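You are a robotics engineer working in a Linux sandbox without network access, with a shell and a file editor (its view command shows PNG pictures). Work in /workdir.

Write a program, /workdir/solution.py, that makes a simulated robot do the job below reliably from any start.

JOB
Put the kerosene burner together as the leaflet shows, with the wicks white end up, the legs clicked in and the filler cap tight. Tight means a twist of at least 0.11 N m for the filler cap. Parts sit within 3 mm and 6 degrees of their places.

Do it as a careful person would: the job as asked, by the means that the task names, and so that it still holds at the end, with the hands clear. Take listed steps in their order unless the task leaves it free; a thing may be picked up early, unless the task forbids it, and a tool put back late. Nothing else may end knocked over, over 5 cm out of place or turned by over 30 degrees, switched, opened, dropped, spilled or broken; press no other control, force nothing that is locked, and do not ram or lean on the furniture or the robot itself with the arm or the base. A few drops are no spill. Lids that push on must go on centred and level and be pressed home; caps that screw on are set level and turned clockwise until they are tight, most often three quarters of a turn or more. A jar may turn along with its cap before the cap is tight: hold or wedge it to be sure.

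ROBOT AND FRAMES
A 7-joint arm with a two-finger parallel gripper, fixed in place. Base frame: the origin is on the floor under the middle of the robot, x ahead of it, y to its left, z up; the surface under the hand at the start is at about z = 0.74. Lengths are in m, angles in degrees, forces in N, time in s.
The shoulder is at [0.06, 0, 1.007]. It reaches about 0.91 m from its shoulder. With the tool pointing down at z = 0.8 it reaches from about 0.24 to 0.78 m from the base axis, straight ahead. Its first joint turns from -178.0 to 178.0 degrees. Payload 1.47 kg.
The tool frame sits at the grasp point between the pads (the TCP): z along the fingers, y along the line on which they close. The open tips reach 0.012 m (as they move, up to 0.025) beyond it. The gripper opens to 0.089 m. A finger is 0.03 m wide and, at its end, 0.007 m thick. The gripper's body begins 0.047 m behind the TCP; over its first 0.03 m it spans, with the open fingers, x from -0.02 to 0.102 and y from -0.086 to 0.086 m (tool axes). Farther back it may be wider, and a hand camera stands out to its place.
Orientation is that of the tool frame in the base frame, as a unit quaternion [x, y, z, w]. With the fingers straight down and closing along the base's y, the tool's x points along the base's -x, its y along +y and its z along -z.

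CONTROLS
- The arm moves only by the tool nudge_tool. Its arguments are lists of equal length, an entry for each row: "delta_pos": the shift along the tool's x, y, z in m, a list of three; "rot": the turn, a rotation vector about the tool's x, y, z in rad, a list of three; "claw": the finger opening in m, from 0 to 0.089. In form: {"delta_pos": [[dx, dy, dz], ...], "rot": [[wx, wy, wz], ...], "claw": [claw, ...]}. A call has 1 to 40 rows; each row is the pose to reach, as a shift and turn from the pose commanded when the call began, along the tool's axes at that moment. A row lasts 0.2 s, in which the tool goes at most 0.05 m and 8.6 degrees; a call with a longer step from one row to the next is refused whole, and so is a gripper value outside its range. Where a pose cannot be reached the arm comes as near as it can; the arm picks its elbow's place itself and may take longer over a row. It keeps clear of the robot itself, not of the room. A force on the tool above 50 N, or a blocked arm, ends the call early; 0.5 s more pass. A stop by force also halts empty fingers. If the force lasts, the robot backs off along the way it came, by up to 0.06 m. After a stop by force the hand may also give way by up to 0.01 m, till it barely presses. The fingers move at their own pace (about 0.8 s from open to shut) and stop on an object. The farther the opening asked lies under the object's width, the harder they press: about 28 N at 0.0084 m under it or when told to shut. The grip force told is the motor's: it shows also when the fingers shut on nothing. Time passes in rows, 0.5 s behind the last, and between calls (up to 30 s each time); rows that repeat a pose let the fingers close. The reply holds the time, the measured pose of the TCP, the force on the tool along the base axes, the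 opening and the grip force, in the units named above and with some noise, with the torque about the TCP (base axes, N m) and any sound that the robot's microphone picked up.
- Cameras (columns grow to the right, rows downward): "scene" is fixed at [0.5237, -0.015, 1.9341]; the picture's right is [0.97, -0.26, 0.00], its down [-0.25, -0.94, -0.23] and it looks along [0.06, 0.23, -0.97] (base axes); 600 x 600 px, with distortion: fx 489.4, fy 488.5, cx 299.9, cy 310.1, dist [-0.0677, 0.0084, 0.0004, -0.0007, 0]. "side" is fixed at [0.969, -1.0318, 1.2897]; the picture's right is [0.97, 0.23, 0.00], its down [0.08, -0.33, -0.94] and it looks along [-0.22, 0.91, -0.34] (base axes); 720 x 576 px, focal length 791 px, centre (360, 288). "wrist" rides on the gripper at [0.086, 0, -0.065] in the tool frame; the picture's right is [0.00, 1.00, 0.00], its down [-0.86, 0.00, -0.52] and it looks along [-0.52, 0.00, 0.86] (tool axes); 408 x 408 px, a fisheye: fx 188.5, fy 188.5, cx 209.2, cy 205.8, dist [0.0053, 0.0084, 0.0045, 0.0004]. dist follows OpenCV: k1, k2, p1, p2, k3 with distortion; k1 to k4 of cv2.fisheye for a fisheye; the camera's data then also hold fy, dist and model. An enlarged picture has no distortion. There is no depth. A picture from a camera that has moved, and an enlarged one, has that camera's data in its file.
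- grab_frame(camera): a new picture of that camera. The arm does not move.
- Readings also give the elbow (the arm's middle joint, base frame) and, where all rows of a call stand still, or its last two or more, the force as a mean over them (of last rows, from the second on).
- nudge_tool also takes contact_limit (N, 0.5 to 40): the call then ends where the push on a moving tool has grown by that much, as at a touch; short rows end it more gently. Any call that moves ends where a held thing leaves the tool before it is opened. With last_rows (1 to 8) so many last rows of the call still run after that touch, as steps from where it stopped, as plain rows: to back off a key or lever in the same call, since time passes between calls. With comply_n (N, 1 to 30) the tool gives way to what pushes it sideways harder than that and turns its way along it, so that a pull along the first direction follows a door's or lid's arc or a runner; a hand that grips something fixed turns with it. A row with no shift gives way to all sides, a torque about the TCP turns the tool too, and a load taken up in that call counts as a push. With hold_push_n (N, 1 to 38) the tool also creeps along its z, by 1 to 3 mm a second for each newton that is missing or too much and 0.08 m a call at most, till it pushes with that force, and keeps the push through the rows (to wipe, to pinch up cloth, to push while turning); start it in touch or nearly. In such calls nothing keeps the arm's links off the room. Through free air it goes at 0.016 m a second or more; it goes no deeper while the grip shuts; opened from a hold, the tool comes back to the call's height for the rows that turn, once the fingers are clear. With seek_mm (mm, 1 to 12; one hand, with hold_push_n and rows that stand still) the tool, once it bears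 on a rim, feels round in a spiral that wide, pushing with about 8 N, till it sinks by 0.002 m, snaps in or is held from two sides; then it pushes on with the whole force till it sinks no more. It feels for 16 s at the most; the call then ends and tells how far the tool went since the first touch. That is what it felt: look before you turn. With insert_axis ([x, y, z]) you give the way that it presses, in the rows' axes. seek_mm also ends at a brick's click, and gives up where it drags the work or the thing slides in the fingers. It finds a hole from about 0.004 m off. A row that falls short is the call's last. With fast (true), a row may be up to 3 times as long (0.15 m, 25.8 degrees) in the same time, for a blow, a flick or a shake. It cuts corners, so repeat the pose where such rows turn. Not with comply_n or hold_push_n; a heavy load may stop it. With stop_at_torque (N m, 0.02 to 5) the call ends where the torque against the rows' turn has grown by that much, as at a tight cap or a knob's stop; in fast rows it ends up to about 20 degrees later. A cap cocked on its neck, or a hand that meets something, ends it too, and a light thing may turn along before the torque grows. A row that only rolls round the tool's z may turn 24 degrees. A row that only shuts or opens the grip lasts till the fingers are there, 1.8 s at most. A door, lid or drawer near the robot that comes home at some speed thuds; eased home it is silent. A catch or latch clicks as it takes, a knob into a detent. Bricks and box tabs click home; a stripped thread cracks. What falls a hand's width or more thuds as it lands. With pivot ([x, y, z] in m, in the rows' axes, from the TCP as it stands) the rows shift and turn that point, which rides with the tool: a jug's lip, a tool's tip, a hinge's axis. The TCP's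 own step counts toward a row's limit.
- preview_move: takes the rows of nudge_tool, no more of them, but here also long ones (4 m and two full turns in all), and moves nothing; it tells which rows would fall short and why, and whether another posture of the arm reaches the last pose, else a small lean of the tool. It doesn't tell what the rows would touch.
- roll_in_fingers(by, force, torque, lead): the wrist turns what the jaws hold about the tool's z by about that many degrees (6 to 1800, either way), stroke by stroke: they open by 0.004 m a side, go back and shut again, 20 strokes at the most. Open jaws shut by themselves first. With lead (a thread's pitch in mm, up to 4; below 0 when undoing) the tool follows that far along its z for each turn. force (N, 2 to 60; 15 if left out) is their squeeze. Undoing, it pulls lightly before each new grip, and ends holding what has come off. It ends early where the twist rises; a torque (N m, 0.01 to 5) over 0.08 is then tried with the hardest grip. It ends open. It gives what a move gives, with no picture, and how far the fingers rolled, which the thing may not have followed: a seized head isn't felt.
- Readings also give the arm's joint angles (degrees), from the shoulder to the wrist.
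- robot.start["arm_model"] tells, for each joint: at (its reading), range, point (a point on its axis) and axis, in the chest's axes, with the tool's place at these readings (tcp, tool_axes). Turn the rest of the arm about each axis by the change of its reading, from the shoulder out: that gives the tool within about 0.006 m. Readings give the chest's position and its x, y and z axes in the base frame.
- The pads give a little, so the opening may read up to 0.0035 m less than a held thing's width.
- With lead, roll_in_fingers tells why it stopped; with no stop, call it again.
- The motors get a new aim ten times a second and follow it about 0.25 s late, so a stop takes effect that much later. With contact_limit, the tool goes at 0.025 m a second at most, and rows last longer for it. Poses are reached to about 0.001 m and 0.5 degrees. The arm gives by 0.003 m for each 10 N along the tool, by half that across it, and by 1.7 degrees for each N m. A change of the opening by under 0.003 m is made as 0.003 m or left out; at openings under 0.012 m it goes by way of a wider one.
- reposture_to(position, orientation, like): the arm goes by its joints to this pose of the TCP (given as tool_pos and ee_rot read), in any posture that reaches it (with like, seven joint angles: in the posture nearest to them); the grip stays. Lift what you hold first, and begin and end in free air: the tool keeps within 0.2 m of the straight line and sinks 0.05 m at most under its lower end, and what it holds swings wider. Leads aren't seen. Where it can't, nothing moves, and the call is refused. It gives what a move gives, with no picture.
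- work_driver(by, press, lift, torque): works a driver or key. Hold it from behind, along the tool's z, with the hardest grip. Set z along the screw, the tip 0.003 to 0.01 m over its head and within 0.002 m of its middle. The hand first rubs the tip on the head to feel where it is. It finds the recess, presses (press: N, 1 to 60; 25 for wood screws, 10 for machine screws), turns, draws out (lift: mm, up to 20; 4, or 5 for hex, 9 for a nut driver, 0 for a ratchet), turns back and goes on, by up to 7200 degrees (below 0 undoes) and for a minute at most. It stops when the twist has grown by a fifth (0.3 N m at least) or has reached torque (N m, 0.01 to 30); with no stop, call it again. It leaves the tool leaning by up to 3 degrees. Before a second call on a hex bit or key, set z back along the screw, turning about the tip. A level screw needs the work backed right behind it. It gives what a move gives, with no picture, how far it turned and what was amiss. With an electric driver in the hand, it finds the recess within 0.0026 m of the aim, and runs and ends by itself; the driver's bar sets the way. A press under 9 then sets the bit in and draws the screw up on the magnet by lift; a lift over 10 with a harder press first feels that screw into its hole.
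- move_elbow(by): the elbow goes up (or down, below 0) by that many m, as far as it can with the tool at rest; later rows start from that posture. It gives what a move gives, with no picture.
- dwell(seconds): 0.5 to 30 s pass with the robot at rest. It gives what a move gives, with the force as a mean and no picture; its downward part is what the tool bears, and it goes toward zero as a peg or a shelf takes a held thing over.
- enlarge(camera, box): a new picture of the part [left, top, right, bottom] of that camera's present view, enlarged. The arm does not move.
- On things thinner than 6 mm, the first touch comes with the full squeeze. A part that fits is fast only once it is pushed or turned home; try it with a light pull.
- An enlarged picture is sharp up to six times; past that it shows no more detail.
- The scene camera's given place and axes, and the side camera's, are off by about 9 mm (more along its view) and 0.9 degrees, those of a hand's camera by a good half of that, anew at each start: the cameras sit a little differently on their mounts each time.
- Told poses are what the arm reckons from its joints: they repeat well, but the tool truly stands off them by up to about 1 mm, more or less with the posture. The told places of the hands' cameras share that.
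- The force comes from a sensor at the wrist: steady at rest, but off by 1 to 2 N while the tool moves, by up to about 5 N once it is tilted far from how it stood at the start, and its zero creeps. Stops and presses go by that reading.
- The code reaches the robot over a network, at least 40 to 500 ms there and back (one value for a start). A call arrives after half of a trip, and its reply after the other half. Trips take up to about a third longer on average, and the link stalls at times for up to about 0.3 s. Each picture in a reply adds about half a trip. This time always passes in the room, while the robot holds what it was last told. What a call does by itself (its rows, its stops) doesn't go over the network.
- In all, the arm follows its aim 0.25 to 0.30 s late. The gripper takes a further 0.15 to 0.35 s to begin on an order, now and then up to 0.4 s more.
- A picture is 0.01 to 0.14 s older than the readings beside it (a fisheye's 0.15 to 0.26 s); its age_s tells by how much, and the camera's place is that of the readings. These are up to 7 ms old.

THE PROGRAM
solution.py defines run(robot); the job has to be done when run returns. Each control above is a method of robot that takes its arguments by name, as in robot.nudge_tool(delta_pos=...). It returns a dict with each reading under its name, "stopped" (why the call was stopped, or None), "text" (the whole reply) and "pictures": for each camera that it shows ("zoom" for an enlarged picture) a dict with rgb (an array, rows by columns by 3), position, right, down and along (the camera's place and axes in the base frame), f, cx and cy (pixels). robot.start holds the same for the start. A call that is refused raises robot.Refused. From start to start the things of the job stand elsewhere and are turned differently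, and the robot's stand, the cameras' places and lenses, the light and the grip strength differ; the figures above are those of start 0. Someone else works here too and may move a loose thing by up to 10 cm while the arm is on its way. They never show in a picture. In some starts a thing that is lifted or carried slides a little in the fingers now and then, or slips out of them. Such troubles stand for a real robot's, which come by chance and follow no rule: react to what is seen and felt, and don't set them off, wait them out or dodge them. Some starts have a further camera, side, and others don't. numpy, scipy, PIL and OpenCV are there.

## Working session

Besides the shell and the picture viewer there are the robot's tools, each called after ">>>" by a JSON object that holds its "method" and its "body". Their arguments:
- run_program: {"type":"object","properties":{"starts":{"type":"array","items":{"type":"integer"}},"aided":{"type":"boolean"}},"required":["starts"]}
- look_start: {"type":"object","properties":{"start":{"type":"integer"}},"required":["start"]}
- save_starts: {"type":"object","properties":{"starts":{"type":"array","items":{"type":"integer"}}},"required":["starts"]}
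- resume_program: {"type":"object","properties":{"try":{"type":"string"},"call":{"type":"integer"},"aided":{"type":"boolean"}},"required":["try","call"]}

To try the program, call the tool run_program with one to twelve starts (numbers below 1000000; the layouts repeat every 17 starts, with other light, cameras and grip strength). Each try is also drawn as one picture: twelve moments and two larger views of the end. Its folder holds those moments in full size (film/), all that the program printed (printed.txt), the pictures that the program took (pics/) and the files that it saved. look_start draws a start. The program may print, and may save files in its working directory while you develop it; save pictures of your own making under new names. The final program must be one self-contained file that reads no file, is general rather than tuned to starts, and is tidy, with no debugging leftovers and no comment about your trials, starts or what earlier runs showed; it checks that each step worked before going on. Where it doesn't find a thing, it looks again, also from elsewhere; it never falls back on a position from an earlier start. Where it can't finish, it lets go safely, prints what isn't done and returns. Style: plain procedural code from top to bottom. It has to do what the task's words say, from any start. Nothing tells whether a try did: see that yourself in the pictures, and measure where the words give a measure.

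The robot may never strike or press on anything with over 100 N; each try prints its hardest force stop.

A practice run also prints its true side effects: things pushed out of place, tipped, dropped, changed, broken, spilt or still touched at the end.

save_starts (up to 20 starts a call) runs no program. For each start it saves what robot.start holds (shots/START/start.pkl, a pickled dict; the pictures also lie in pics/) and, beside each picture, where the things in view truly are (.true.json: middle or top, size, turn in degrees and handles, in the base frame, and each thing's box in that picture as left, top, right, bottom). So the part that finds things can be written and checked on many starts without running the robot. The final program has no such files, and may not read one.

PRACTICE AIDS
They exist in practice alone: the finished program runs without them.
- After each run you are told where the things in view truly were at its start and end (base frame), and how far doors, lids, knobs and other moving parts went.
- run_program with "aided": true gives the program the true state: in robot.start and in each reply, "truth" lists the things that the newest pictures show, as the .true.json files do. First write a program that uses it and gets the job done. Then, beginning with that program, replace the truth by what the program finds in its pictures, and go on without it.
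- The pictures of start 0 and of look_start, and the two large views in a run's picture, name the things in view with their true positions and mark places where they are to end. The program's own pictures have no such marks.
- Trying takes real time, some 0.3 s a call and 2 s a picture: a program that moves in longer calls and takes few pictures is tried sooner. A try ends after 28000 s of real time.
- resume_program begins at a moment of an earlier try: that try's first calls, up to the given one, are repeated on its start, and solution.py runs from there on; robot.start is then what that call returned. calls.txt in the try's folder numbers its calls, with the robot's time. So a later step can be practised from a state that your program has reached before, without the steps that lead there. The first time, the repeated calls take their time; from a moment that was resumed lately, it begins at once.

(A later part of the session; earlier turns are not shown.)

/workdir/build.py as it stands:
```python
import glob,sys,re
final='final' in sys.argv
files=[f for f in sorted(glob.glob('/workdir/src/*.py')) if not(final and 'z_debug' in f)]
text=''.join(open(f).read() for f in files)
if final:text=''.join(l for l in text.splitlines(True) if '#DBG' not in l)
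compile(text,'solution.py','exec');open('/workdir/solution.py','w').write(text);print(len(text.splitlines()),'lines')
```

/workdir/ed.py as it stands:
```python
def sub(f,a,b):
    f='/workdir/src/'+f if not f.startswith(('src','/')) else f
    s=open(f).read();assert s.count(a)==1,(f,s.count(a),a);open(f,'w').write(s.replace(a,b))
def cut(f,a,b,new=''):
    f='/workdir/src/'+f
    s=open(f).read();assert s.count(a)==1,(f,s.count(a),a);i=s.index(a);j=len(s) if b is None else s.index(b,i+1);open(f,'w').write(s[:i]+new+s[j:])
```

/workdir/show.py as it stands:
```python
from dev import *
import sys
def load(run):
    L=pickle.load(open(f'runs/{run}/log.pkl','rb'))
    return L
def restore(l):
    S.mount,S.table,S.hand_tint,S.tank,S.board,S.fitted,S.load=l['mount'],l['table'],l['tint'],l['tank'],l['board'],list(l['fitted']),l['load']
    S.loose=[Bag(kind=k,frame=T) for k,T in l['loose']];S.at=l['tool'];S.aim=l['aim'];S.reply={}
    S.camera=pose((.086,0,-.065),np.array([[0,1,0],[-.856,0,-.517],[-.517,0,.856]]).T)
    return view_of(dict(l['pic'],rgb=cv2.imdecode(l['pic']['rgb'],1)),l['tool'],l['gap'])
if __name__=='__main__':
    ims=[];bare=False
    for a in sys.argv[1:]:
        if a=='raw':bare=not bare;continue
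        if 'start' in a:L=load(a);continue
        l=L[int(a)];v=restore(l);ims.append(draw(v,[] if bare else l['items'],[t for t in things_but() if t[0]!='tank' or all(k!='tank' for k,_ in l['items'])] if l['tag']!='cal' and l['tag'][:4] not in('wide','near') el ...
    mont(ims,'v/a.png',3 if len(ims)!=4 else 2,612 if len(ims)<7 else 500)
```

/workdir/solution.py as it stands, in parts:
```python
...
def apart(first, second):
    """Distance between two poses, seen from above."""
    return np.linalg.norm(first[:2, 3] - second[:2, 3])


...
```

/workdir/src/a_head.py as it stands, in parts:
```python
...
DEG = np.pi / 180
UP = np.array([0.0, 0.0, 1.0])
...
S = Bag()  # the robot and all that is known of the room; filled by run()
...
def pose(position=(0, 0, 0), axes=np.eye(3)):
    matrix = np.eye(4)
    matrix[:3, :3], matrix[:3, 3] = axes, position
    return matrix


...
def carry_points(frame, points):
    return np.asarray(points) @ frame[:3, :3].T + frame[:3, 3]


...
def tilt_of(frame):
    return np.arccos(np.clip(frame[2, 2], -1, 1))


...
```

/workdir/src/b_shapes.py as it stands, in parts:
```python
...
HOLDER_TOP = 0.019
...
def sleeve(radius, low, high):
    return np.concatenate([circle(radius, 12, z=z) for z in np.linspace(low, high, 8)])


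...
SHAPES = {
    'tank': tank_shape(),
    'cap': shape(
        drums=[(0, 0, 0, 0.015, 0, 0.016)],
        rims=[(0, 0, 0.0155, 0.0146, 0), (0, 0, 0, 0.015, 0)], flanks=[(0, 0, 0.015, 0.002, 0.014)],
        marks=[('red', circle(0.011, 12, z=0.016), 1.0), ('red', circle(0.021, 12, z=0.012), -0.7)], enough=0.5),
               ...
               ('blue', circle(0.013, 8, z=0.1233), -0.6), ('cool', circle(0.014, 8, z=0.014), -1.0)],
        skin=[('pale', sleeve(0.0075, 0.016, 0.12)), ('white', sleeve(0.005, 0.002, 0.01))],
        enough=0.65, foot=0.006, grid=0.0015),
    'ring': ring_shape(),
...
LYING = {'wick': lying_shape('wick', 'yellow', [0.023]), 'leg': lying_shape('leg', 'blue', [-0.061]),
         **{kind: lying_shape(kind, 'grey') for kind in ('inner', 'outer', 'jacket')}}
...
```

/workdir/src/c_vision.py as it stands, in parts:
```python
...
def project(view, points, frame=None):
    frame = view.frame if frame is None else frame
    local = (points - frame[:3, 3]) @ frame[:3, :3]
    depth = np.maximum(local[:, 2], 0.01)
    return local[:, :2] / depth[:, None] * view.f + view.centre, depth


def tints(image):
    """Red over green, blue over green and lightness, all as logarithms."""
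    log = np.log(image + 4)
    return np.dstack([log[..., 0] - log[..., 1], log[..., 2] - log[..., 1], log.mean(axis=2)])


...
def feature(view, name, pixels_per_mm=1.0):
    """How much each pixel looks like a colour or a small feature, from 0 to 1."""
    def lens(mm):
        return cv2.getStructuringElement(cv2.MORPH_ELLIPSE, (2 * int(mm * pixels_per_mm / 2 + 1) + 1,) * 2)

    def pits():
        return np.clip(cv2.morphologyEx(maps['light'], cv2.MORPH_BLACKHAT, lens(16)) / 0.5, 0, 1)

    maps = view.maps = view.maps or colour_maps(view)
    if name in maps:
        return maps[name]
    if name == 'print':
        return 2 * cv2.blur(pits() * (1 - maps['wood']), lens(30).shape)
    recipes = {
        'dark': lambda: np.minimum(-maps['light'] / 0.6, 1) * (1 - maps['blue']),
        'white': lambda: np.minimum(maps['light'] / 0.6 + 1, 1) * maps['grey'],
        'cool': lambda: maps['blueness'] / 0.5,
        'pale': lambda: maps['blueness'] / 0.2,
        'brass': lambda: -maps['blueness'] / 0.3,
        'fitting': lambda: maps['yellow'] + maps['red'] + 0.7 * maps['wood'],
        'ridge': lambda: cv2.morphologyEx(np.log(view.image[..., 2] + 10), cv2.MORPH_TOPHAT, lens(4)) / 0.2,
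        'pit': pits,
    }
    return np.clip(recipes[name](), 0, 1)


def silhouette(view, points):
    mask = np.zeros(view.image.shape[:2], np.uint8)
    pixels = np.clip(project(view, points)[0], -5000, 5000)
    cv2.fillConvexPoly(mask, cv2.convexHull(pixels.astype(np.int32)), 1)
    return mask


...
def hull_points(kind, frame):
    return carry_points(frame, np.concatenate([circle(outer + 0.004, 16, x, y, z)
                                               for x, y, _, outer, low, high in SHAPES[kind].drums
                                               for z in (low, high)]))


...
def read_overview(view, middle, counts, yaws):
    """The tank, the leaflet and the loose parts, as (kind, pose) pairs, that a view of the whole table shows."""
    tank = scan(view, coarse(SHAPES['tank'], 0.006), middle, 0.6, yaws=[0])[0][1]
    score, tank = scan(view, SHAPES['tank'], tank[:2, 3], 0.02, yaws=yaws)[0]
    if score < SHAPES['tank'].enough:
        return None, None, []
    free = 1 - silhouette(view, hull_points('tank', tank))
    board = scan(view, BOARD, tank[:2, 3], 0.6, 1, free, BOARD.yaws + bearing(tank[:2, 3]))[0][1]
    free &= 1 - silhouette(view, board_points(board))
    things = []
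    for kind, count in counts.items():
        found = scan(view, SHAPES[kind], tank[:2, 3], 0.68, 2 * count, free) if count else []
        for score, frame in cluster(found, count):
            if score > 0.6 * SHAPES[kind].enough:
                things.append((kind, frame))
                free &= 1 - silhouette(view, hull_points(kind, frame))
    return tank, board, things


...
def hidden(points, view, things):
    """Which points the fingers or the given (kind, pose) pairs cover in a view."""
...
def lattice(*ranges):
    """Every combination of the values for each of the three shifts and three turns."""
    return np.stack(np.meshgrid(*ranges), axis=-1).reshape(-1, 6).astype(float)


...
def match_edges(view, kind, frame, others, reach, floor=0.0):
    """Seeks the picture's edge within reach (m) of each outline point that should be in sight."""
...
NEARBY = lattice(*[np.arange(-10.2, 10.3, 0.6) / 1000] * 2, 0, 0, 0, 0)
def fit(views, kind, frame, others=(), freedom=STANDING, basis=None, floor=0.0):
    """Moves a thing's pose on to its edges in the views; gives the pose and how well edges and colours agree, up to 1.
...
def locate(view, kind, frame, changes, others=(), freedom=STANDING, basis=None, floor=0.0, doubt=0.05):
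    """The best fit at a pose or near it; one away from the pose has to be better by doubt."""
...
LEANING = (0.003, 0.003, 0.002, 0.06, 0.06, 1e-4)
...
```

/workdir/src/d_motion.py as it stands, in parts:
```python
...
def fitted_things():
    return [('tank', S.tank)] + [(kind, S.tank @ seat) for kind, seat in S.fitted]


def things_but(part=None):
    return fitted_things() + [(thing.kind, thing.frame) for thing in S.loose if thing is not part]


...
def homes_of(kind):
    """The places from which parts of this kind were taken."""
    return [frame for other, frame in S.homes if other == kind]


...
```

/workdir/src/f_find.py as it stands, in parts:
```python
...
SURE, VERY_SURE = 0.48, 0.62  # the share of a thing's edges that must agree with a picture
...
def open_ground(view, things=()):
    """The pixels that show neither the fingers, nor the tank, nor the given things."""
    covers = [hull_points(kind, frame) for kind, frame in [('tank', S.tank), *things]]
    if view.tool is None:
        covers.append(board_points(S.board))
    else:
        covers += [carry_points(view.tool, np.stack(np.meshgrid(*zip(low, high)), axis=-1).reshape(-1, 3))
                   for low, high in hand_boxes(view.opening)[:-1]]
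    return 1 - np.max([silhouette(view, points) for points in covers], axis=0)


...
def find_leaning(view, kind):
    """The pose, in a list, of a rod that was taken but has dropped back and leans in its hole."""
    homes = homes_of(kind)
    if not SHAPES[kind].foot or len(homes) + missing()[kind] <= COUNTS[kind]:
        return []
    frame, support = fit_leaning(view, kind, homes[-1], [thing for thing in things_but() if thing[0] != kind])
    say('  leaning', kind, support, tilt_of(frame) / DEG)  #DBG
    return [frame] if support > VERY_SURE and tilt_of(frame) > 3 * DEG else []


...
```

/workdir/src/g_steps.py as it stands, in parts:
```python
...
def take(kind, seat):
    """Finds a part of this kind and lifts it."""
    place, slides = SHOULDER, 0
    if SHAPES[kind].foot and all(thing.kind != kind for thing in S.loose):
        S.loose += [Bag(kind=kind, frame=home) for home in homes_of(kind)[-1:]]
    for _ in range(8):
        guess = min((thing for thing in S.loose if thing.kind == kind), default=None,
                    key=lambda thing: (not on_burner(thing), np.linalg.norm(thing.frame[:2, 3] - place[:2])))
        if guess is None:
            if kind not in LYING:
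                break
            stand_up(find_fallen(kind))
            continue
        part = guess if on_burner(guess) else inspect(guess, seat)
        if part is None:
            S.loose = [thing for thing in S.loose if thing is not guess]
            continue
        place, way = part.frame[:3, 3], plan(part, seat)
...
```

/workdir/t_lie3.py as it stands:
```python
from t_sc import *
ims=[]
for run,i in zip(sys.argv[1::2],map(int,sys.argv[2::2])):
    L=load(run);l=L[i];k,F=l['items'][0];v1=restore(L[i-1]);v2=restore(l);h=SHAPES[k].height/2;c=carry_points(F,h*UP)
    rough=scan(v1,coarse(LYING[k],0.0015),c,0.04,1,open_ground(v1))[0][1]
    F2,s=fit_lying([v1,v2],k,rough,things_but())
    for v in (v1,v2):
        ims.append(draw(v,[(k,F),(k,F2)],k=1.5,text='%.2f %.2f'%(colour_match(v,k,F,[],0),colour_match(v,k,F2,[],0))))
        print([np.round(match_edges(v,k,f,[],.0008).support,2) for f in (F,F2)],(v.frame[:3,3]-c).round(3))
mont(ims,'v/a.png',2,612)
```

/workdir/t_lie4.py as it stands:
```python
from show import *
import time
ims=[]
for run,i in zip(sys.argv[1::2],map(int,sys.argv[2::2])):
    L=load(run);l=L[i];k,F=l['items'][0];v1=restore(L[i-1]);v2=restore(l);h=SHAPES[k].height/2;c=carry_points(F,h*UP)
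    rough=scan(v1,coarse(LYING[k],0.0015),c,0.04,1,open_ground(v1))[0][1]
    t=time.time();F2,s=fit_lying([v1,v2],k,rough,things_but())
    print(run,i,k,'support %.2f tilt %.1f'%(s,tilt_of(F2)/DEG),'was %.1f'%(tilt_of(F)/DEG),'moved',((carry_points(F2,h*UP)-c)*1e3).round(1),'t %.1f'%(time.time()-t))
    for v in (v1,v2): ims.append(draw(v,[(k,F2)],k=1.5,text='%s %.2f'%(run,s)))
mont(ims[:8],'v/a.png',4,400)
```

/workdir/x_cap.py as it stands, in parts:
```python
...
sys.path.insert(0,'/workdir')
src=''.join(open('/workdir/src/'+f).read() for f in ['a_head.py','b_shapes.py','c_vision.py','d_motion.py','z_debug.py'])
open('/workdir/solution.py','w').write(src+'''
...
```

```bash
cd /workdir && python3 - <<'E'
from ed import *
sub('c_vision.py',"""        'cool': lambda""","""        'dull': lambda: 1 - feature(view, 'white'),
        'cool': lambda""")
sub('b_shapes.py',"""        skin=[('pale', sleeve(0.0075, 0.016, 0.12)), ('white', sleeve(0.005, 0.002, 0.01))],
""","""        skin=[('pale', sleeve(0.0075, 0.016, 0.12)), ('white', sleeve(0.005, 0.002, 0.01)),
              ('dull', sleeve(0.003, 0.125, 0.131))],
""")
sub('f_find.py',"if support > VERY_SURE and tilt_of(frame) > 3 * DEG else []","if support > VERY_SURE and tilt_of(frame) * SHAPES[kind].height > 0.012 else []")
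sub('f_find.py',"""    \"\"\"The pixels that show neither the fingers, nor the tank, nor the given things.\"\"\"
    covers = [hull_points(kind, frame) for kind, frame in [('tank', S.tank), *things]]""","""    \"\"\"The pixels that show neither the fingers, nor the burner, nor the given things.\"\"\"
    covers = [hull_points(kind, frame) for kind, frame in [*fitted_things(), *things]]""")
sub('c_vision.py',"""    free = 1 - silhouette(view, hull_points('tank', tank))
""","""    free = 1 - np.max([silhouette(view, hull_points(kind, tank @ seat))
                       for kind, seat in [('tank', pose()), *S.fitted]], axis=0)
""")
sub('g_steps.py',"""    if SHAPES[kind].foot and all(thing.kind != kind for thing in S.loose):
        S.loose += [Bag(kind=kind, frame=home) for home in homes_of(kind)[-1:]]
    for _ in range(8):
""","""    holes = homes_of(kind)[-1:] if SHAPES[kind].foot else []
    for _ in range(10):
""")
sub('g_steps.py',"""        if guess is None:
            if kind not in LYING:""","""        if guess is None and holes:
            guess = Bag(kind=kind, frame=holes.pop())
        elif guess is None:
            if kind not in LYING:""")
E
grep -n "def look_around" -A18 src/f_find.py; sed -n '/^def take/,/^# ---/p' src/g_steps.py; python3 t_lie3.py 028_start126 49 028_start126 44 027_start119 131 027_start119 120
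```

```text
159:def look_around(part):
160-    """Renews the places of the loose parts near this one; gives those of its own kind that were seen."""
161-    middle = part.frame[:3, 3]
162-    view = look(around(middle, 0.11 + SHAPES[part.kind].radius / 2, SHAPES[part.kind].height))
163-    seen = []
164-    for kind, count in missing().items():
165-        old = [thing for thing in S.loose if thing.kind == kind]
166-        if any(apart(thing.frame, part.frame) < 0.22 for thing in old):
167-            centre = middle if kind == part.kind else np.mean([thing.frame[:3, 3] for thing in old], axis=0)
168-            frames = find_leaning(view, kind) if kind == part.kind else []
169-            frames += find_standing(view, kind, centre, 0.15, count - len(frames))
170-            new = [Bag(kind=kind, frame=frame) for frame in frames]
171-            kept = [thing for thing in old if all(apart(thing.frame, other.frame) > 0.02 for other in new)]
172-            S.loose = [thing for thing in S.loose if thing.kind != kind] + (new + kept)[:count]
173-            seen += new
174-    record('wide ' + part.kind, view, [(thing.kind, thing.frame) for thing in seen])  #DBG
175-    return [thing for thing in seen if thing.kind == part.kind]
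176-
177-
def take(kind, seat):
    """Finds a part of this kind and lifts it."""
    place, slides = SHOULDER, 0
    holes = homes_of(kind)[-1:] if SHAPES[kind].foot else []
    for _ in range(10):
        guess = min((thing for thing in S.loose if thing.kind == kind), default=None,
                    key=lambda thing: (not on_burner(thing), np.linalg.norm(thing.frame[:2, 3] - place[:2])))
        if guess is None and holes:
            guess = Bag(kind=kind, frame=holes.pop())
        elif guess is None:
            if kind not in LYING:
                break
            stand_up(find_fallen(kind))
            continue
        part = guess if on_burner(guess) else inspect(guess, seat)
        if part is None:
            S.loose = [thing for thing in S.loose if thing is not guess]
            continue
        place, way = part.frame[:3, 3], plan(part, seat)
        if apart(part.frame, guess.frame) > 0.03:
            say('moved', kind, apart(part.frame, guess.frame))  #DBG
            continue
        if kind == 'ring' and slides < 2 and (way is None or way.hold.cost > 2.6) and slide_ring(part):
            slides += 1
        elif way is None:
            raise Mishap(f'there is no way to grip the {NAMES[kind]}')
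        elif grasp(part, way):
            if not on_burner(part):
                way.start = upright(*way.start[:2, 3], S.table + SHAPES[kind].foot, yaw_of(way.start))
                S.homes.append((kind, way.start))
            return lift()
    raise Mishap(f'the {NAMES[kind]} was not found and taken')


# ---------------------------------------------------------------- setting on
[np.float64(0.63), np.float64(0.45)] [-0.056  0.062  0.295]
[np.float64(0.61), np.float64(0.49)] [-0.055  0.065  0.295]
[np.float64(0.56), np.float64(0.5)] [-0.034  0.025  0.29 ]
[np.float64(0.5), np.float64(0.5)] [-0.056  0.065  0.29 ]
[np.float64(0.61), np.float64(0.62)] [-0.017  0.073  0.296]
[np.float64(0.5), np.float64(0.45)] [-0.103 -0.072  0.297]
[np.float64(0.64), np.float64(0.58)] [-0.018  0.074  0.295]
[np.float64(0.5), np.float64(0.52)] [-0.102 -0.071  0.295]
```

```bash
cd /workdir && python3 - <<'E'
from ed import *
sub('f_find.py',"if any(apart(thing.frame, part.frame) < 0.22 for thing in old):","if kind == part.kind or any(apart(thing.frame, part.frame) < 0.22 for thing in old):")
E
python3 t_lie4.py 028_start126 49 028_start126 44 027_start119 131 027_start119 120; python3 build.py && cat x_drop3.py >> solution.py && python3 -c "import solution"
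```

```text
028_start126 49 leg support 0.47 tilt 90.0 was 80.7 moved [ 4.   0.  -7.9] t 3.0
028_start126 44 leg support 0.40 tilt 100.1 was 104.4 moved [ 0.2 -0.1 -1.5] t 2.5
027_start119 131 leg support 0.45 tilt 101.3 was 101.4 moved [0. 0. 0.] t 2.5
027_start119 120 leg support 0.47 tilt 101.1 was 101.0 moved [ 0.1 -0.1 -0.1] t 2.5
1879 lines
```

>>> {"method": "run_program", "body": {"starts": [121,123,126,127,128,129]}}

```text
start 121: the program ran to its end; ended at 760 s after 348 calls; force stops 0; side effects: ks leg1 on the floor; picture: runs/029_start121/film.png
truly, at the start (base frame, m): kerosene tank middle [0.66, 0.146, 0.788], turned -133.0 degrees; wick tube middle [0.298, 0.213, 0.771], turned -56.0 degrees; wick tube middle [0.321, 0.178, 0.771], turned -56.0 degrees; wick tube middle [0.345, 0.143, 0.771], turned -56.0 degrees; wick tube middle [0.333, 0.236, 0.771], turned -56.0 degrees; wick tube middle [0.356, 0.202, 0.771], turned -56.0 degrees; wick tube middle [0.379, 0.167, 0.771], turned -56.0 degrees; inner flame tube middle [0.428, 0.251, 0.775], turned 30.0 degrees; outer flame tube middle [0.574, 0.389, 0.778], turned 119.0 degrees; burner jacket middle [0.305, 0.45, 0.788], turned -179.0 degrees; flame spreader middle [0.824, -0.287, 0.752], turned -83.0 degrees; pot ring middle [0.876, -0.085, 0.756], turned -42.0 degrees; burner leg middle [0.633, -0.084, 0.813], turned -49.0 degrees; burner leg middle [0.665, -0.122, 0.813], turned -49.0 degrees; burner leg middle [0.698, -0.159, 0.813], turned -49.0 degrees; filler cap middle [0.535, 0.002, 0.748], turned 165.0 degrees
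truly, at the end (base frame, m): kerosene tank middle [0.661, 0.146, 0.788], turned -133.0 degrees; wick tube middle [0.674, 0.11, 0.833], turned -98.0 degrees; wick tube middle [0.64, 0.118, 0.833], turned -89.0 degrees; wick tube middle [0.344, 0.142, 0.771], turned -37.0 degrees; wick tube middle [0.332, 0.237, 0.771], turned -56.0 degrees; wick tube middle [0.356, 0.202, 0.771], turned -56.0 degrees; wick tube middle [0.379, 0.167, 0.771], turned -56.0 degrees; inner flame tube middle [0.428, 0.251, 0.775], turned 30.0 degrees; outer flame tube middle [0.574, 0.389, 0.778], turned 119.0 degrees; burner jacket middle [0.305, 0.45, 0.788], turned -179.0 degrees; flame spreader middle [0.824, -0.287, 0.752], turned -83.0 degrees; pot ring middle [0.876, -0.085, 0.756], turned -42.0 degrees; burner leg middle [0.735, 0.078, 0.869], turned -16.0 degrees; burner leg middle [0.543, -0.213, 0.008], turned 118.0 degrees; burner leg middle [0.685, 0.238, 0.869], turned -18.0 degrees; filler cap middle [0.535, 0.002, 0.748], turned 165.0 degrees
wick:1m0r0x wick:1m0r0x leg:2m0r0x leg:2m0r0x leg:5m0r0x!FAIL

start 123: the program ran to its end; ended at 949 s after 392 calls; force stops 0; side effects: none; picture: runs/029_start123/film.png
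truly, at the start (base frame, m): kerosene tank middle [0.387, 0.375, 0.788], turned -37.0 degrees; wick tube middle [0.112, 0.513, 0.771], turned -38.0 degrees; wick tube middle [0.144, 0.487, 0.771], turned -38.0 degrees; wick tube middle [0.177, 0.461, 0.771], turned -38.0 degrees; wick tube middle [0.138, 0.546, 0.771], turned -38.0 degrees; wick tube middle [0.171, 0.52, 0.771], turned -38.0 degrees; wick tube middle [0.203, 0.494, 0.771], turned -38.0 degrees; inner flame tube middle [0.017, 0.59, 0.775], turned -151.0 degrees; outer flame tube middle [0.426, 0.684, 0.778], turned 93.0 degrees; burner jacket middle [0.131, 0.687, 0.788], turned -133.0 degrees; flame spreader middle [0.556, 0.023, 0.752], turned 145.0 degrees; pot ring middle [0.661, 0.205, 0.756], turned -45.0 degrees; burner leg middle [0.419, 0.144, 0.813], turned -38.0 degrees; burner leg middle [0.458, 0.114, 0.813], turned -38.0 degrees; burner leg middle [0.498, 0.083, 0.813], turned -38.0 degrees; filler cap middle [0.743, 0.062, 0.748], turned 85.0 degrees
truly, at the end (base frame, m): kerosene tank middle [0.387, 0.375, 0.788], turned -37.0 degrees; wick tube middle [0.113, 0.513, 0.771], turned -38.0 degrees; wick tube middle [0.422, 0.392, 0.833], turned -60.0 degrees; wick tube middle [0.26, 0.413, 0.746], turned 144.0 degrees; wick tube middle [0.139, 0.546, 0.771], turned -38.0 degrees; wick tube middle [0.172, 0.521, 0.771], turned -22.0 degrees; wick tube middle [0.418, 0.357, 0.833], turned -106.0 degrees; inner flame tube middle [0.017, 0.59, 0.775], turned -151.0 degrees; outer flame tube middle [0.426, 0.684, 0.778], turned 93.0 degrees; burner jacket middle [0.131, 0.687, 0.788], turned -133.0 degrees; flame spreader middle [0.556, 0.023, 0.752], turned 145.0 degrees; pot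 ring middle [0.661, 0.205, 0.756], turned -45.0 degrees; burner leg middle [0.294, 0.39, 0.869], turned -2.0 degrees; burner leg middle [0.448, 0.456, 0.869], turned 31.0 degrees; burner leg middle [0.428, 0.289, 0.869], turned -24.0 degrees; filler cap middle [0.743, 0.062, 0.748], turned 85.0 degrees
wick:1m0r0x wick:1m0r0x leg:2m0r0x leg:2m0r0x leg:2m1r0x

start 126: the program ran to its end; ended at 846 s after 395 calls; force stops 0; side effects: none; picture: runs/029_start126/film.png
truly, at the start (base frame, m): kerosene tank middle [0.415, 0.405, 0.788], turned 130.0 degrees; wick tube middle [0.201, 0.58, 0.771], turned -65.0 degrees; wick tube middle [0.219, 0.542, 0.771], turned -65.0 degrees; wick tube middle [0.236, 0.504, 0.771], turned -65.0 degrees; wick tube middle [0.239, 0.598, 0.771], turned -65.0 degrees; wick tube middle [0.257, 0.56, 0.771], turned -65.0 degrees; wick tube middle [0.274, 0.522, 0.771], turned -65.0 degrees; inner flame tube middle [0.033, 0.518, 0.775], turned -25.0 degrees; outer flame tube middle [0.345, 0.64, 0.778], turned -33.0 degrees; burner jacket middle [0.087, 0.666, 0.788], turned 8.0 degrees; flame spreader middle [0.645, 0.037, 0.752], turned 64.0 degrees; pot ring middle [0.713, 0.237, 0.756], turned -41.0 degrees; burner leg middle [0.485, 0.192, 0.813], turned -47.0 degrees; burner leg middle [0.519, 0.156, 0.813], turned -47.0 degrees; burner leg middle [0.553, 0.119, 0.813], turned -47.0 degrees; filler cap middle [0.563, -0.009, 0.748], turned 32.0 degrees
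truly, at the end (base frame, m): kerosene tank middle [0.417, 0.405, 0.788], turned 131.0 degrees; wick tube middle [0.201, 0.58, 0.771], turned -65.0 degrees; wick tube middle [0.219, 0.542, 0.771], turned -65.0 degrees; wick tube middle [0.391, 0.428, 0.833], turned -114.0 degrees; wick tube middle [0.239, 0.598, 0.771], turned -65.0 degrees; wick tube middle [0.257, 0.56, 0.771], turned -65.0 degrees; wick tube middle [0.38, 0.395, 0.833], turned -54.0 degrees; inner flame tube middle [0.033, 0.518, 0.775], turned -25.0 degrees; outer flame tube middle [0.345, 0.64, 0.778], turned -33.0 degrees; burner jacket middle [0.087, 0.666, 0.788], turned 8.0 degrees; flame spreader middle [0.645, 0.037, 0.752], turned 64.0 degrees; pot ring middle [0.713, 0.237, 0.756], turned -41.0 degrees; burner leg middle [0.457, 0.22, 0.763], turned -144.0 degrees; burner leg middle [0.396, 0.497, 0.869], turned -20.0 degrees; burner leg middle [0.506, 0.37, 0.869], turned -37.0 degrees; filler cap middle [0.563, -0.009, 0.748], turned 32.0 degrees
wick:1m0r0x wick:1m0r0x leg:2m0r0x leg:2m0r0x leg:5m1r0x!FAIL

start 127: the program ran to its end; ended at 1197 s after 590 calls; force stops 0; side effects: none; picture: runs/029_start127/film.png
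truly, at the start (base frame, m): kerosene tank middle [0.526, 0.18, 0.788], turned -43.0 degrees; wick tube middle [0.302, 0.317, 0.771], turned -36.0 degrees; wick tube middle [0.336, 0.292, 0.771], turned -36.0 degrees; wick tube middle [0.37, 0.267, 0.771], turned -36.0 degrees; wick tube middle [0.327, 0.351, 0.771], turned -36.0 degrees; wick tube middle [0.361, 0.326, 0.771], turned -36.0 degrees; wick tube middle [0.395, 0.301, 0.771], turned -36.0 degrees; inner flame tube middle [0.266, 0.442, 0.775], turned -28.0 degrees; outer flame tube middle [0.587, 0.45, 0.778], turned 128.0 degrees; burner jacket middle [0.35, 0.616, 0.788], turned -164.0 degrees; flame spreader middle [0.782, -0.19, 0.752], turned 11.0 degrees; pot ring middle [0.832, 0.044, 0.756], turned 64.0 degrees; burner leg middle [0.574, -0.062, 0.813], turned -26.0 degrees; burner leg middle [0.619, -0.084, 0.813], turned -26.0 degrees; burner leg middle [0.664, -0.106, 0.813], turned -26.0 degrees; filler cap middle [0.429, 0.042, 0.748], turned -81.0 degrees
truly, at the end (base frame, m): kerosene tank middle [0.526, 0.18, 0.788], turned -43.0 degrees; wick tube middle [0.562, 0.193, 0.833], turned 16.0 degrees; wick tube middle [0.553, 0.159, 0.833], turned -132.0 degrees; wick tube middle [0.37, 0.267, 0.771], turned -37.0 degrees; wick tube middle [0.327, 0.351, 0.771], turned -37.0 degrees; wick tube middle [0.361, 0.326, 0.771], turned -37.0 degrees; wick tube middle [0.395, 0.301, 0.771], turned -37.0 degrees; inner flame tube middle [0.266, 0.442, 0.775], turned -28.0 degrees; outer flame tube middle [0.587, 0.45, 0.778], turned 128.0 degrees; burner jacket middle [0.35, 0.616, 0.788], turned -164.0 degrees; flame spreader middle [0.782, -0.19, 0.752], turned 11.0 degrees; pot ring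 middle [0.832, 0.044, 0.756], turned 64.0 degrees; burner leg middle [0.595, 0.253, 0.869], turned -19.0 degrees; burner leg middle [0.556, 0.09, 0.869], turned -3.0 degrees; burner leg middle [0.679, -0.117, 0.817], turned -12.0 degrees; filler cap middle [0.429, 0.042, 0.748], turned -81.0 degrees
wick:1m0r0x wick:1m0r0x leg:2m0r0x leg:4m0r0x leg:5m0r0x!FAIL

start 128: the program ran to its end; ended at 519 s after 270 calls; force stops 0; side effects: none; picture: runs/029_start128/film.png
truly, at the start (base frame, m): kerosene tank middle [0.611, 0.111, 0.788], turned -40.0 degrees; wick tube middle [0.279, 0.243, 0.771], turned -60.0 degrees; wick tube middle [0.3, 0.207, 0.771], turned -60.0 degrees; wick tube middle [0.321, 0.17, 0.771], turned -60.0 degrees; wick tube middle [0.316, 0.264, 0.771], turned -60.0 degrees; wick tube middle [0.337, 0.228, 0.771], turned -60.0 degrees; wick tube middle [0.357, 0.191, 0.771], turned -60.0 degrees; inner flame tube middle [0.36, 0.514, 0.775], turned -58.0 degrees; outer flame tube middle [0.441, 0.289, 0.778], turned 122.0 degrees; burner jacket middle [0.523, 0.439, 0.788], turned 38.0 degrees; flame spreader middle [0.848, -0.274, 0.752], turned 68.0 degrees; pot ring middle [0.845, -0.025, 0.756], turned -46.0 degrees; burner leg middle [0.63, -0.132, 0.813], turned -31.0 degrees; burner leg middle [0.673, -0.157, 0.813], turned -31.0 degrees; burner leg middle [0.716, -0.183, 0.813], turned -31.0 degrees; filler cap middle [0.574, -0.091, 0.748], turned 62.0 degrees
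truly, at the end (base frame, m): kerosene tank middle [0.612, 0.111, 0.788], turned -39.0 degrees; wick tube middle [0.279, 0.243, 0.771], turned -60.0 degrees; wick tube middle [0.647, 0.127, 0.833], turned -104.0 degrees; wick tube middle [0.641, 0.093, 0.833], turned -132.0 degrees; wick tube middle [0.316, 0.264, 0.771], turned -60.0 degrees; wick tube middle [0.337, 0.228, 0.771], turned -60.0 degrees; wick tube middle [0.357, 0.191, 0.771], turned -60.0 degrees; inner flame tube middle [0.36, 0.514, 0.775], turned -58.0 degrees; outer flame tube middle [0.441, 0.289, 0.778], turned 122.0 degrees; burner jacket middle [0.523, 0.439, 0.788], turned 38.0 degrees; flame spreader middle [0.848, -0.274, 0.752], turned 68.0 degrees; pot ring middle [0.845, -0.025, 0.756], turned -46.0 degrees; burner leg middle [0.676, 0.189, 0.869], turned -10.0 degrees; burner leg middle [0.648, 0.023, 0.869], turned -67.0 degrees; burner leg middle [0.519, 0.13, 0.869], turned 6.0 degrees; filler cap middle [0.574, -0.091, 0.748], turned 62.0 degrees
wick:1m0r0x wick:1m0r0x leg:2m0r0x leg:2m0r0x leg:2m0r0x

start 129: the program ran to its end; ended at 811 s after 381 calls; force stops 0; side effects: ks leg0 on the floor; picture: runs/029_start129/film.png
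truly, at the start (base frame, m): kerosene tank middle [0.634, -0.304, 0.788], turned -168.0 degrees; wick tube middle [0.502, 0.133, 0.771], turned -106.0 degrees; wick tube middle [0.49, 0.093, 0.771], turned -106.0 degrees; wick tube middle [0.479, 0.052, 0.771], turned -106.0 degrees; wick tube middle [0.542, 0.122, 0.771], turned -106.0 degrees; wick tube middle [0.531, 0.081, 0.771], turned -106.0 degrees; wick tube middle [0.519, 0.041, 0.771], turned -106.0 degrees; inner flame tube middle [0.458, 0.208, 0.775], turned -177.0 degrees; outer flame tube middle [0.688, -0.085, 0.778], turned -97.0 degrees; burner jacket middle [0.692, 0.197, 0.788], turned -152.0 degrees; flame spreader middle [0.425, -0.666, 0.752], turned -53.0 degrees; pot ring middle [0.598, -0.632, 0.756], turned 179.0 degrees; burner leg middle [0.412, -0.427, 0.813], turned -93.0 degrees; burner leg middle [0.409, -0.477, 0.813], turned -93.0 degrees; burner leg middle [0.406, -0.527, 0.813], turned -93.0 degrees; filler cap middle [0.454, -0.149, 0.748], turned -69.0 degrees
truly, at the end (base frame, m): kerosene tank middle [0.634, -0.304, 0.788], turned -168.0 degrees; wick tube middle [0.501, 0.133, 0.771], turned -106.0 degrees; wick tube middle [0.624, -0.34, 0.833], turned 165.0 degrees; wick tube middle [0.601, -0.315, 0.833], turned -160.0 degrees; wick tube middle [0.542, 0.122, 0.771], turned -106.0 degrees; wick tube middle [0.53, 0.081, 0.771], turned -106.0 degrees; wick tube middle [0.518, 0.041, 0.771], turned -106.0 degrees; inner flame tube middle [0.458, 0.208, 0.775], turned -177.0 degrees; outer flame tube middle [0.688, -0.085, 0.778], turned -97.0 degrees; burner jacket middle [0.692, 0.197, 0.788], turned -152.0 degrees; flame spreader middle [0.425, -0.666, 0.752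], turned -53.0 degrees; pot ring middle [0.598, -0.632, 0.756], turned 179.0 degrees; burner leg middle [0.129, -0.456, 0.008], turned 109.0 degrees; burner leg middle [0.655, -0.403, 0.869], turned -52.0 degrees; burner leg middle [0.707, -0.243, 0.869], turned -22.0 degrees; filler cap middle [0.454, -0.149, 0.748], turned -69.0 degrees
wick:1m0r0x wick:1m0r0x leg:2m0r2x leg:2m0r0x leg:5m0r0x!FAIL
```

```bash
cd /workdir; for s in 126 127; do echo == $s; n=$(grep -n "DROP leg" runs/029_start$s/log.txt | tail -$((s==127?3:1)) | head -1| cut -d: -f1); tail -n +$n runs/029_start$s/log.txt | grep -v "find \|survey\|scene\|sweep\|low leg\|lying1\|set down\|high leg\|refused" | cut -c1-100 | head -$((s==127?44:22)); done
```

```text
== 126
[560] DROP leg 0.03
[560] MISHAP dropped leg
[574]   leaning leg 0.46 17.49
[574] #55 wide leg
[580]   leaning leg 0.50 16.78
[580] #56 wide leg
[580] lying? leg 1.22 [0.458, 0.218]
[595] #58 lying2 leg 0.23 75.41
[595] lying? leg 0.90 [0.47, 0.203]
[604] #60 lying2 leg 0.25 74.37
[604] lying? leg 0.75 [0.443, 0.233]
[624] #62 lying2 leg 0.23 74.01
[624] MISHAP the burner leg was not found
[645]   leaning leg 0.47 17.09
[645] #64 wide leg
[650]   leaning leg 0.43 16.77
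[650] #65 wide leg
[650] lying? leg 1.22 [0.458, 0.218]
[665] #67 lying2 leg 0.26 74.07
[665] lying? leg 0.90 [0.47, 0.203]
[674] #69 lying2 leg 0.24 78.34
[674] lying? leg 0.75 [0.443, 0.233]
== 127
[598] DROP leg 0.00
[598] MISHAP dropped leg
[614]   leaning leg 0.68 1.90
[614] #69 wide leg
[618] #70 near leg 0.88 [-0.168  0.363 -0.051]
[626] gripped leg 0.0147 28.00 lean 0
[644] insert leg True short 0.8 [-0.4, 0.0, 0.1] 0.0147
[647] HEARD ['heard: snap']
[647] push 18 short -0.8 [-3.1, 0.1, 0.9]
[658]   leaning leg 0.77 23.82
[658] #73 wide leg
[658] moved leg 0.05
[664]   leaning leg 0.68 22.81
[664] #74 wide leg
[669] #75 near leg 0.42 [-1.325 -1.347  0.021]
[676]   leaning leg 0.70 24.53
[676] #76 wide leg
[680] #77 near leg 0.51 [-5.4  0.1  0. ]
[686]   leaning leg 0.69 23.29
[686] #78 wide leg
[691] #79 near leg 0.56 [-5.3  2.4  0. ]
[697]   leaning leg 0.71 24.66
[697] #80 wide leg
[702] #81 near leg 0.56 [-1.17  -0.761  0.009]
[708]   leaning leg 0.73 22.56
[708] #82 wide leg
[713] #83 near leg 0.42 [ 0.367  1.433 -0.002]
[719]   leaning leg 0.81 24.80
[719] #84 wide leg
[724] #85 near leg 0.58 [-4.3  3.1  0. ]
[730]   leaning leg 0.78 23.64
[730] #86 wide leg
[735] #87 near leg 0.49 [-1.5 -3.2  0. ]
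[741]   leaning leg 0.73 24.37
[741] #88 wide leg
[746] #89 near leg 0.54 [-0.433  0.355 -0.022]
[753]   leaning leg 0.67 23.31
[753] #90 wide leg
[758] #91 near leg 0.55 [-4.5  1.6  0. ]
[758] MISHAP the burner leg was not found and taken
[775]   leaning leg 0.77 24.69
[775] #93 wide leg
[775] moved leg 0.06
[781]   leaning leg 0.71 22.55
```

```bash
cd /workdir && python3 show.py 029_start126 56 57 58 029_start127 74 75 77 && python3 -c "
import cv2;a=cv2.imread('v/a.png');cv2.imwrite('v/a.png',cv2.resize(a,None,fx=.7,fy=.7,interpolation=cv2.INTER_AREA))"
cat > t_lean2.py <<'E'
from show import *
L=load('029_start127')
for i in (74,76,78,80,82,84):
    v1=restore(L[i]);F=L[i]['items'][0][1];v2=restore(L[i+1]);oth=[x for x in things_but() if x[0]!='leg'];fl=S.table+HOLDER_TOP
    G,s0=locate(v2,'leg',F,NEARBY,oth,basis=pose(F[:3,3]),floor=fl)
    H,s1=fit([v2],'leg',G,oth,LEANING,pose(G[:3,3]),fl)
    ch=lattice(0,0,np.arange(-6,6.1,1.5)/1000,*[np.arange(-4,4.1,.4)*DEG]*2,0)
    K,s2=locate(v2,'leg',F,ch,oth,LEANING,pose(F[:3,3]),fl,0)
    M,s3=fit([v1,v2],'leg',K,oth,(.005,.005,.005,.06,.06,1e-4),pose(K[:3,3]),fl)
    for n,T,s in(('wide',F,0),('free',H,s1),('search',K,s2),('both',M,s3)):print(i,n,'%.2f %.1f'%(s,tilt_of(T)/DEG),(T[:3,3]*1e3).round(1),(carry_points(T,.135*UP)*1e3).round(1),end=' | ' if n in('wide','search') else '\n')
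E
python3 t_lean2.py
```

```text
74 wide 0.00 22.8 [616.6 -80.8 748.3] [ 661.8 -107.   872.7] | 74 free 0.52 22.3 [615.6 -83.9 748.1] [ 661.5 -106.6  873.1]
74 search 0.55 23.2 [617.2 -82.5 754.8] [ 663.9 -107.8  878.9] | 74 both 0.53 23.1 [619.3 -82.5 756.3] [ 665.3 -108.8  880.4]
76 wide 0.00 24.5 [612.7 -80.1 748.8] [ 662.  -106.6  871.7] | 76 free 0.47 23.8 [612.5 -82.5 748.6] [ 661.5 -106.4  872.1]
76 search 0.61 24.3 [613.8 -83.1 755.2] [ 663.6 -107.3  878.2] | 76 both 0.51 24.4 [615.7 -83.9 757.6] [ 665.7 -108.5  880.6]
78 wide 0.00 0.0 [425.7  41.7 739.6] [425.7  41.7 874.6] | 78 free 0.00 0.0 [425.7  41.7 739.6] [425.7  41.7 874.6]
78 search 0.00 0.0 [425.7  41.7 739.6] [425.7  41.7 874.6] | 78 both 0.00 0.0 [425.7  41.7 739.6] [425.7  41.7 874.6]
80 wide 0.00 24.7 [612.1 -81.3 749.1] [ 662.4 -106.6  871.8] | 80 free 0.60 24.1 [611.9 -82.5 748.6] [ 661.7 -106.2  871.9]
80 search 0.58 24.9 [612.9 -83.  755.8] [ 664.2 -107.3  878.3] | 80 both 0.63 24.6 [615.3 -83.7 757.4] [ 665.8 -108.3  880.2]
82 wide 0.00 22.6 [615.1 -84.9 748.3] [ 662.3 -106.3  873. ] | 82 free 0.48 22.5 [612.6 -82.3 748.8] [ 658.9 -105.1  873.6]
82 search 0.49 23.4 [616.  -84.  755.1] [ 664.2 -107.8  878.9] | 82 both 0.52 25.2 [614.1 -84.2 758.5] [ 666.2 -108.5  880.7]
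84 wide 0.00 24.8 [610.5 -83.  748.4] [ 662.  -106.6  870.9] | 84 free 0.57 24.9 [606.2 -79.8 748.6] [ 657.5 -104.2  871.1]
84 search 0.60 25.1 [611.8 -82.5 755.2] [ 663.5 -107.1  877.5] | 84 both 0.56 25.2 [614.2 -83.5 758. ] [ 665.9 -108.5  880.2]
```

View /workdir/v/a.png

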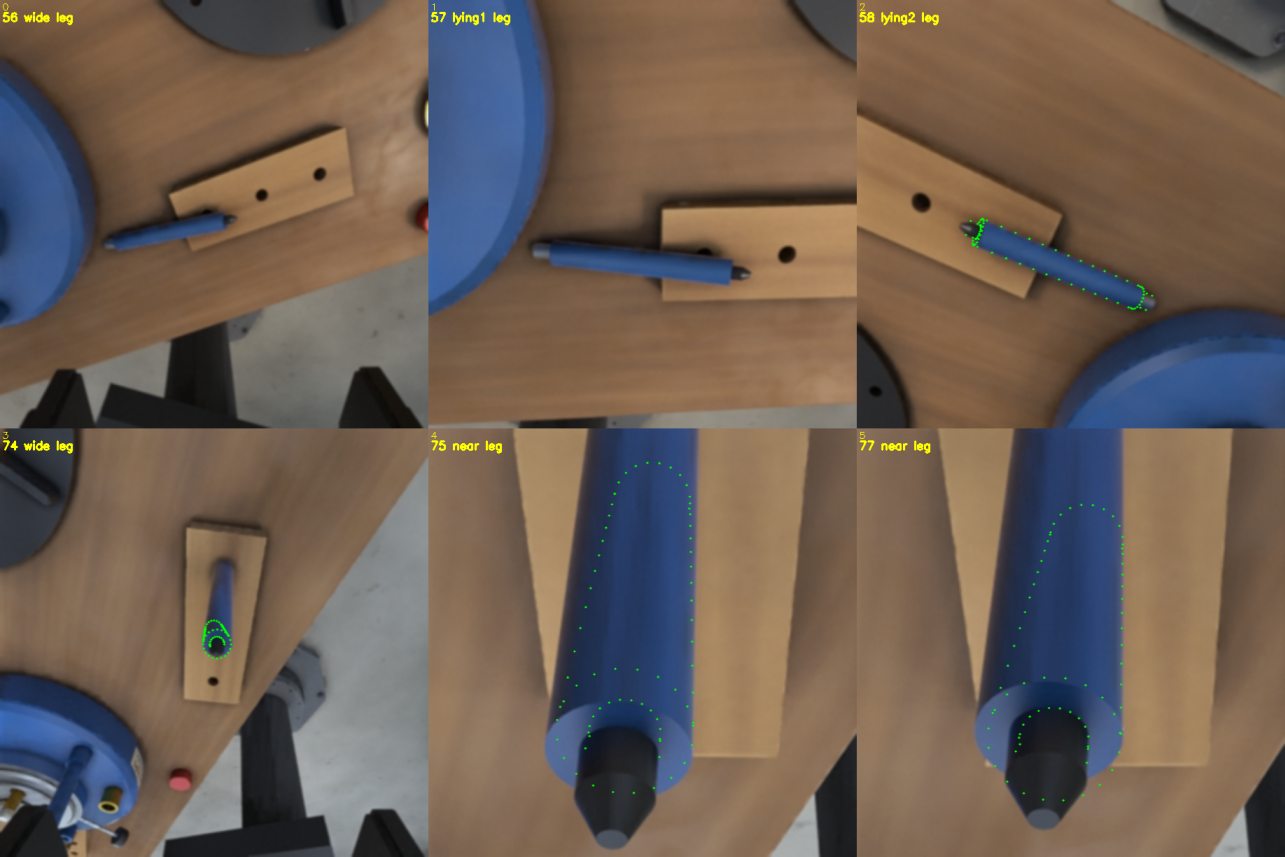

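```bash
cd /workdir && cat > t_foot.py <<'E'
from show import *
for f in sorted(glob.glob('runs/0[12]*_start*/log.txt')):
    if 'lying2 leg' not in open(f).read():continue
    L=pickle.load(open(f[:-3]+'pkl','rb'));n=0
    for i,l in enumerate(L):
        if l['tag']=='lying2 leg' and tilt_of(l['items'][0][1])>1 and n<2:
            F=l['items'][0][1];row=[]
            for v in (restore(L[i-1]),restore(l)):
                v.tones=tints(v.image)*np.float32((80,80,10));m=match_edges(v,'leg',F,[],.0008)
                def g(n,P):
                    P=carry_points(F,P);P=P[~hidden(P,v,[('leg',F)])]
                    if len(P)<3:return -1
                    px=project(v,P)[0].astype(np.float32);return cv2.remap(feature(v,n),px[:,:1],px[:,1:],cv2.INTER_LINEAR).mean()
                foot,pin=sleeve(.005,.002,.01),sleeve(.003,.125,.131)
                row+=[m.support if m else 0,g('white',foot),g('white',pin),g('light',foot)-g('light',pin)]
            if min(row[0],row[4])>.4:n+=1;print(f[5:17],i,np.round(row,2))
E
python3 t_foot.py
```

```text
015_start3/l 19 [0.53 0.44 0.04 0.54 0.42 0.48 0.06 0.72]
015_start3/l 50 [ 0.47  0.    0.91 -1.58  0.49  0.01  0.86 -1.55]
015_start8/l 46 [0.68 0.49 0.06 0.63 0.65 0.52 0.03 0.77]
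016_start11/ 30 [0.6  0.54 0.07 0.84 0.5  0.57 0.04 0.66]
016_start5/l 23 [0.51 0.49 0.07 0.61 0.49 0.47 0.07 0.53]
016_start5/l 34 [0.41 0.61 0.05 0.97 0.53 0.59 0.   0.9 ]
027_start119 110 [0.72 0.51 0.14 0.48 0.45 0.55 0.06 0.28]
027_start119 120 [0.64 0.59 0.06 0.71 0.5  0.61 0.06 0.55]
027_start120 80 [0.62 0.59 0.01 0.81 0.67 0.51 0.01 0.83]
027_start122 119 [0.55 0.51 0.12 0.6  0.57 0.54 0.09 0.57]
028_start125 49 [0.65 0.61 0.01 0.9  0.68 0.57 0.04 0.85]
028_start126 44 [0.56 0.47 0.19 0.51 0.5  0.49 0.25 0.59]
028_start126 49 [ 0.63  0.55  0.91 -0.43  0.61  0.54  0.89 -0.44]
029_start123 76 [0.79 0.51 0.12 0.4  0.74 0.53 0.04 0.74]
029_start126 50 [0.61 0.54 0.17 0.58 0.58 0.53 0.31 0.45]
029_start126 58 [ 0.45  0.31  0.3  -0.15  0.59  0.28  0.19 -0.04]
```

```bash
cd /workdir && python3 - <<'E'
from ed import *
sub('c_vision.py',"""        'dull': lambda""","""        'steel': lambda: 1.6 * feature(view, 'white'),
        'dull': lambda""")
sub('b_shapes.py',"('white', sleeve(0.005, 0.002, 0.01))","('steel', sleeve(0.005, 0.002, 0.01))")
E
python3 t_lie4.py 029_start126 58 029_start126 67 029_start126 50 028_start126 49 028_start126 44 027_start119 110 027_start120 80 027_start122 119 028_start125 49 029_start123 76 016_start5 23
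```

```text
029_start126 58 leg support 0.32 tilt 75.4 was 75.4 moved [ 0.  -0.   0.1] t 2.9
029_start126 67 leg support 0.34 tilt 74.2 was 74.1 moved [0.  0.  0.1] t 2.7
029_start126 50 leg support 0.55 tilt 102.1 was 102.1 moved [ 0.  0. -0.] t 3.1
028_start126 49 leg support 0.47 tilt 90.0 was 80.7 moved [ 4.   0.  -7.9] t 3.4
028_start126 44 leg support 0.42 tilt 104.5 was 104.4 moved [-0.3  0.2  0.2] t 2.7
027_start119 110 leg support 0.51 tilt 101.3 was 101.2 moved [-0.  0.  0.] t 2.7
027_start120 80 leg support 0.56 tilt 102.7 was 102.8 moved [ 0. -0.  0.] t 2.6
027_start122 119 leg support 0.47 tilt 89.8 was 89.8 moved [ 0.   0.  -0.1] t 2.7
028_start125 49 leg support 0.59 tilt 94.2 was 94.6 moved [ 0.  -0.1  0.2] t 3.3
029_start123 76 leg support 0.68 tilt 101.0 was 101.1 moved [-0.   0.   0.1] t 3.1
016_start5 23 leg support 0.52 tilt 90.0 was 90.0 moved [ 0. -0. -0.] t 3.0
```

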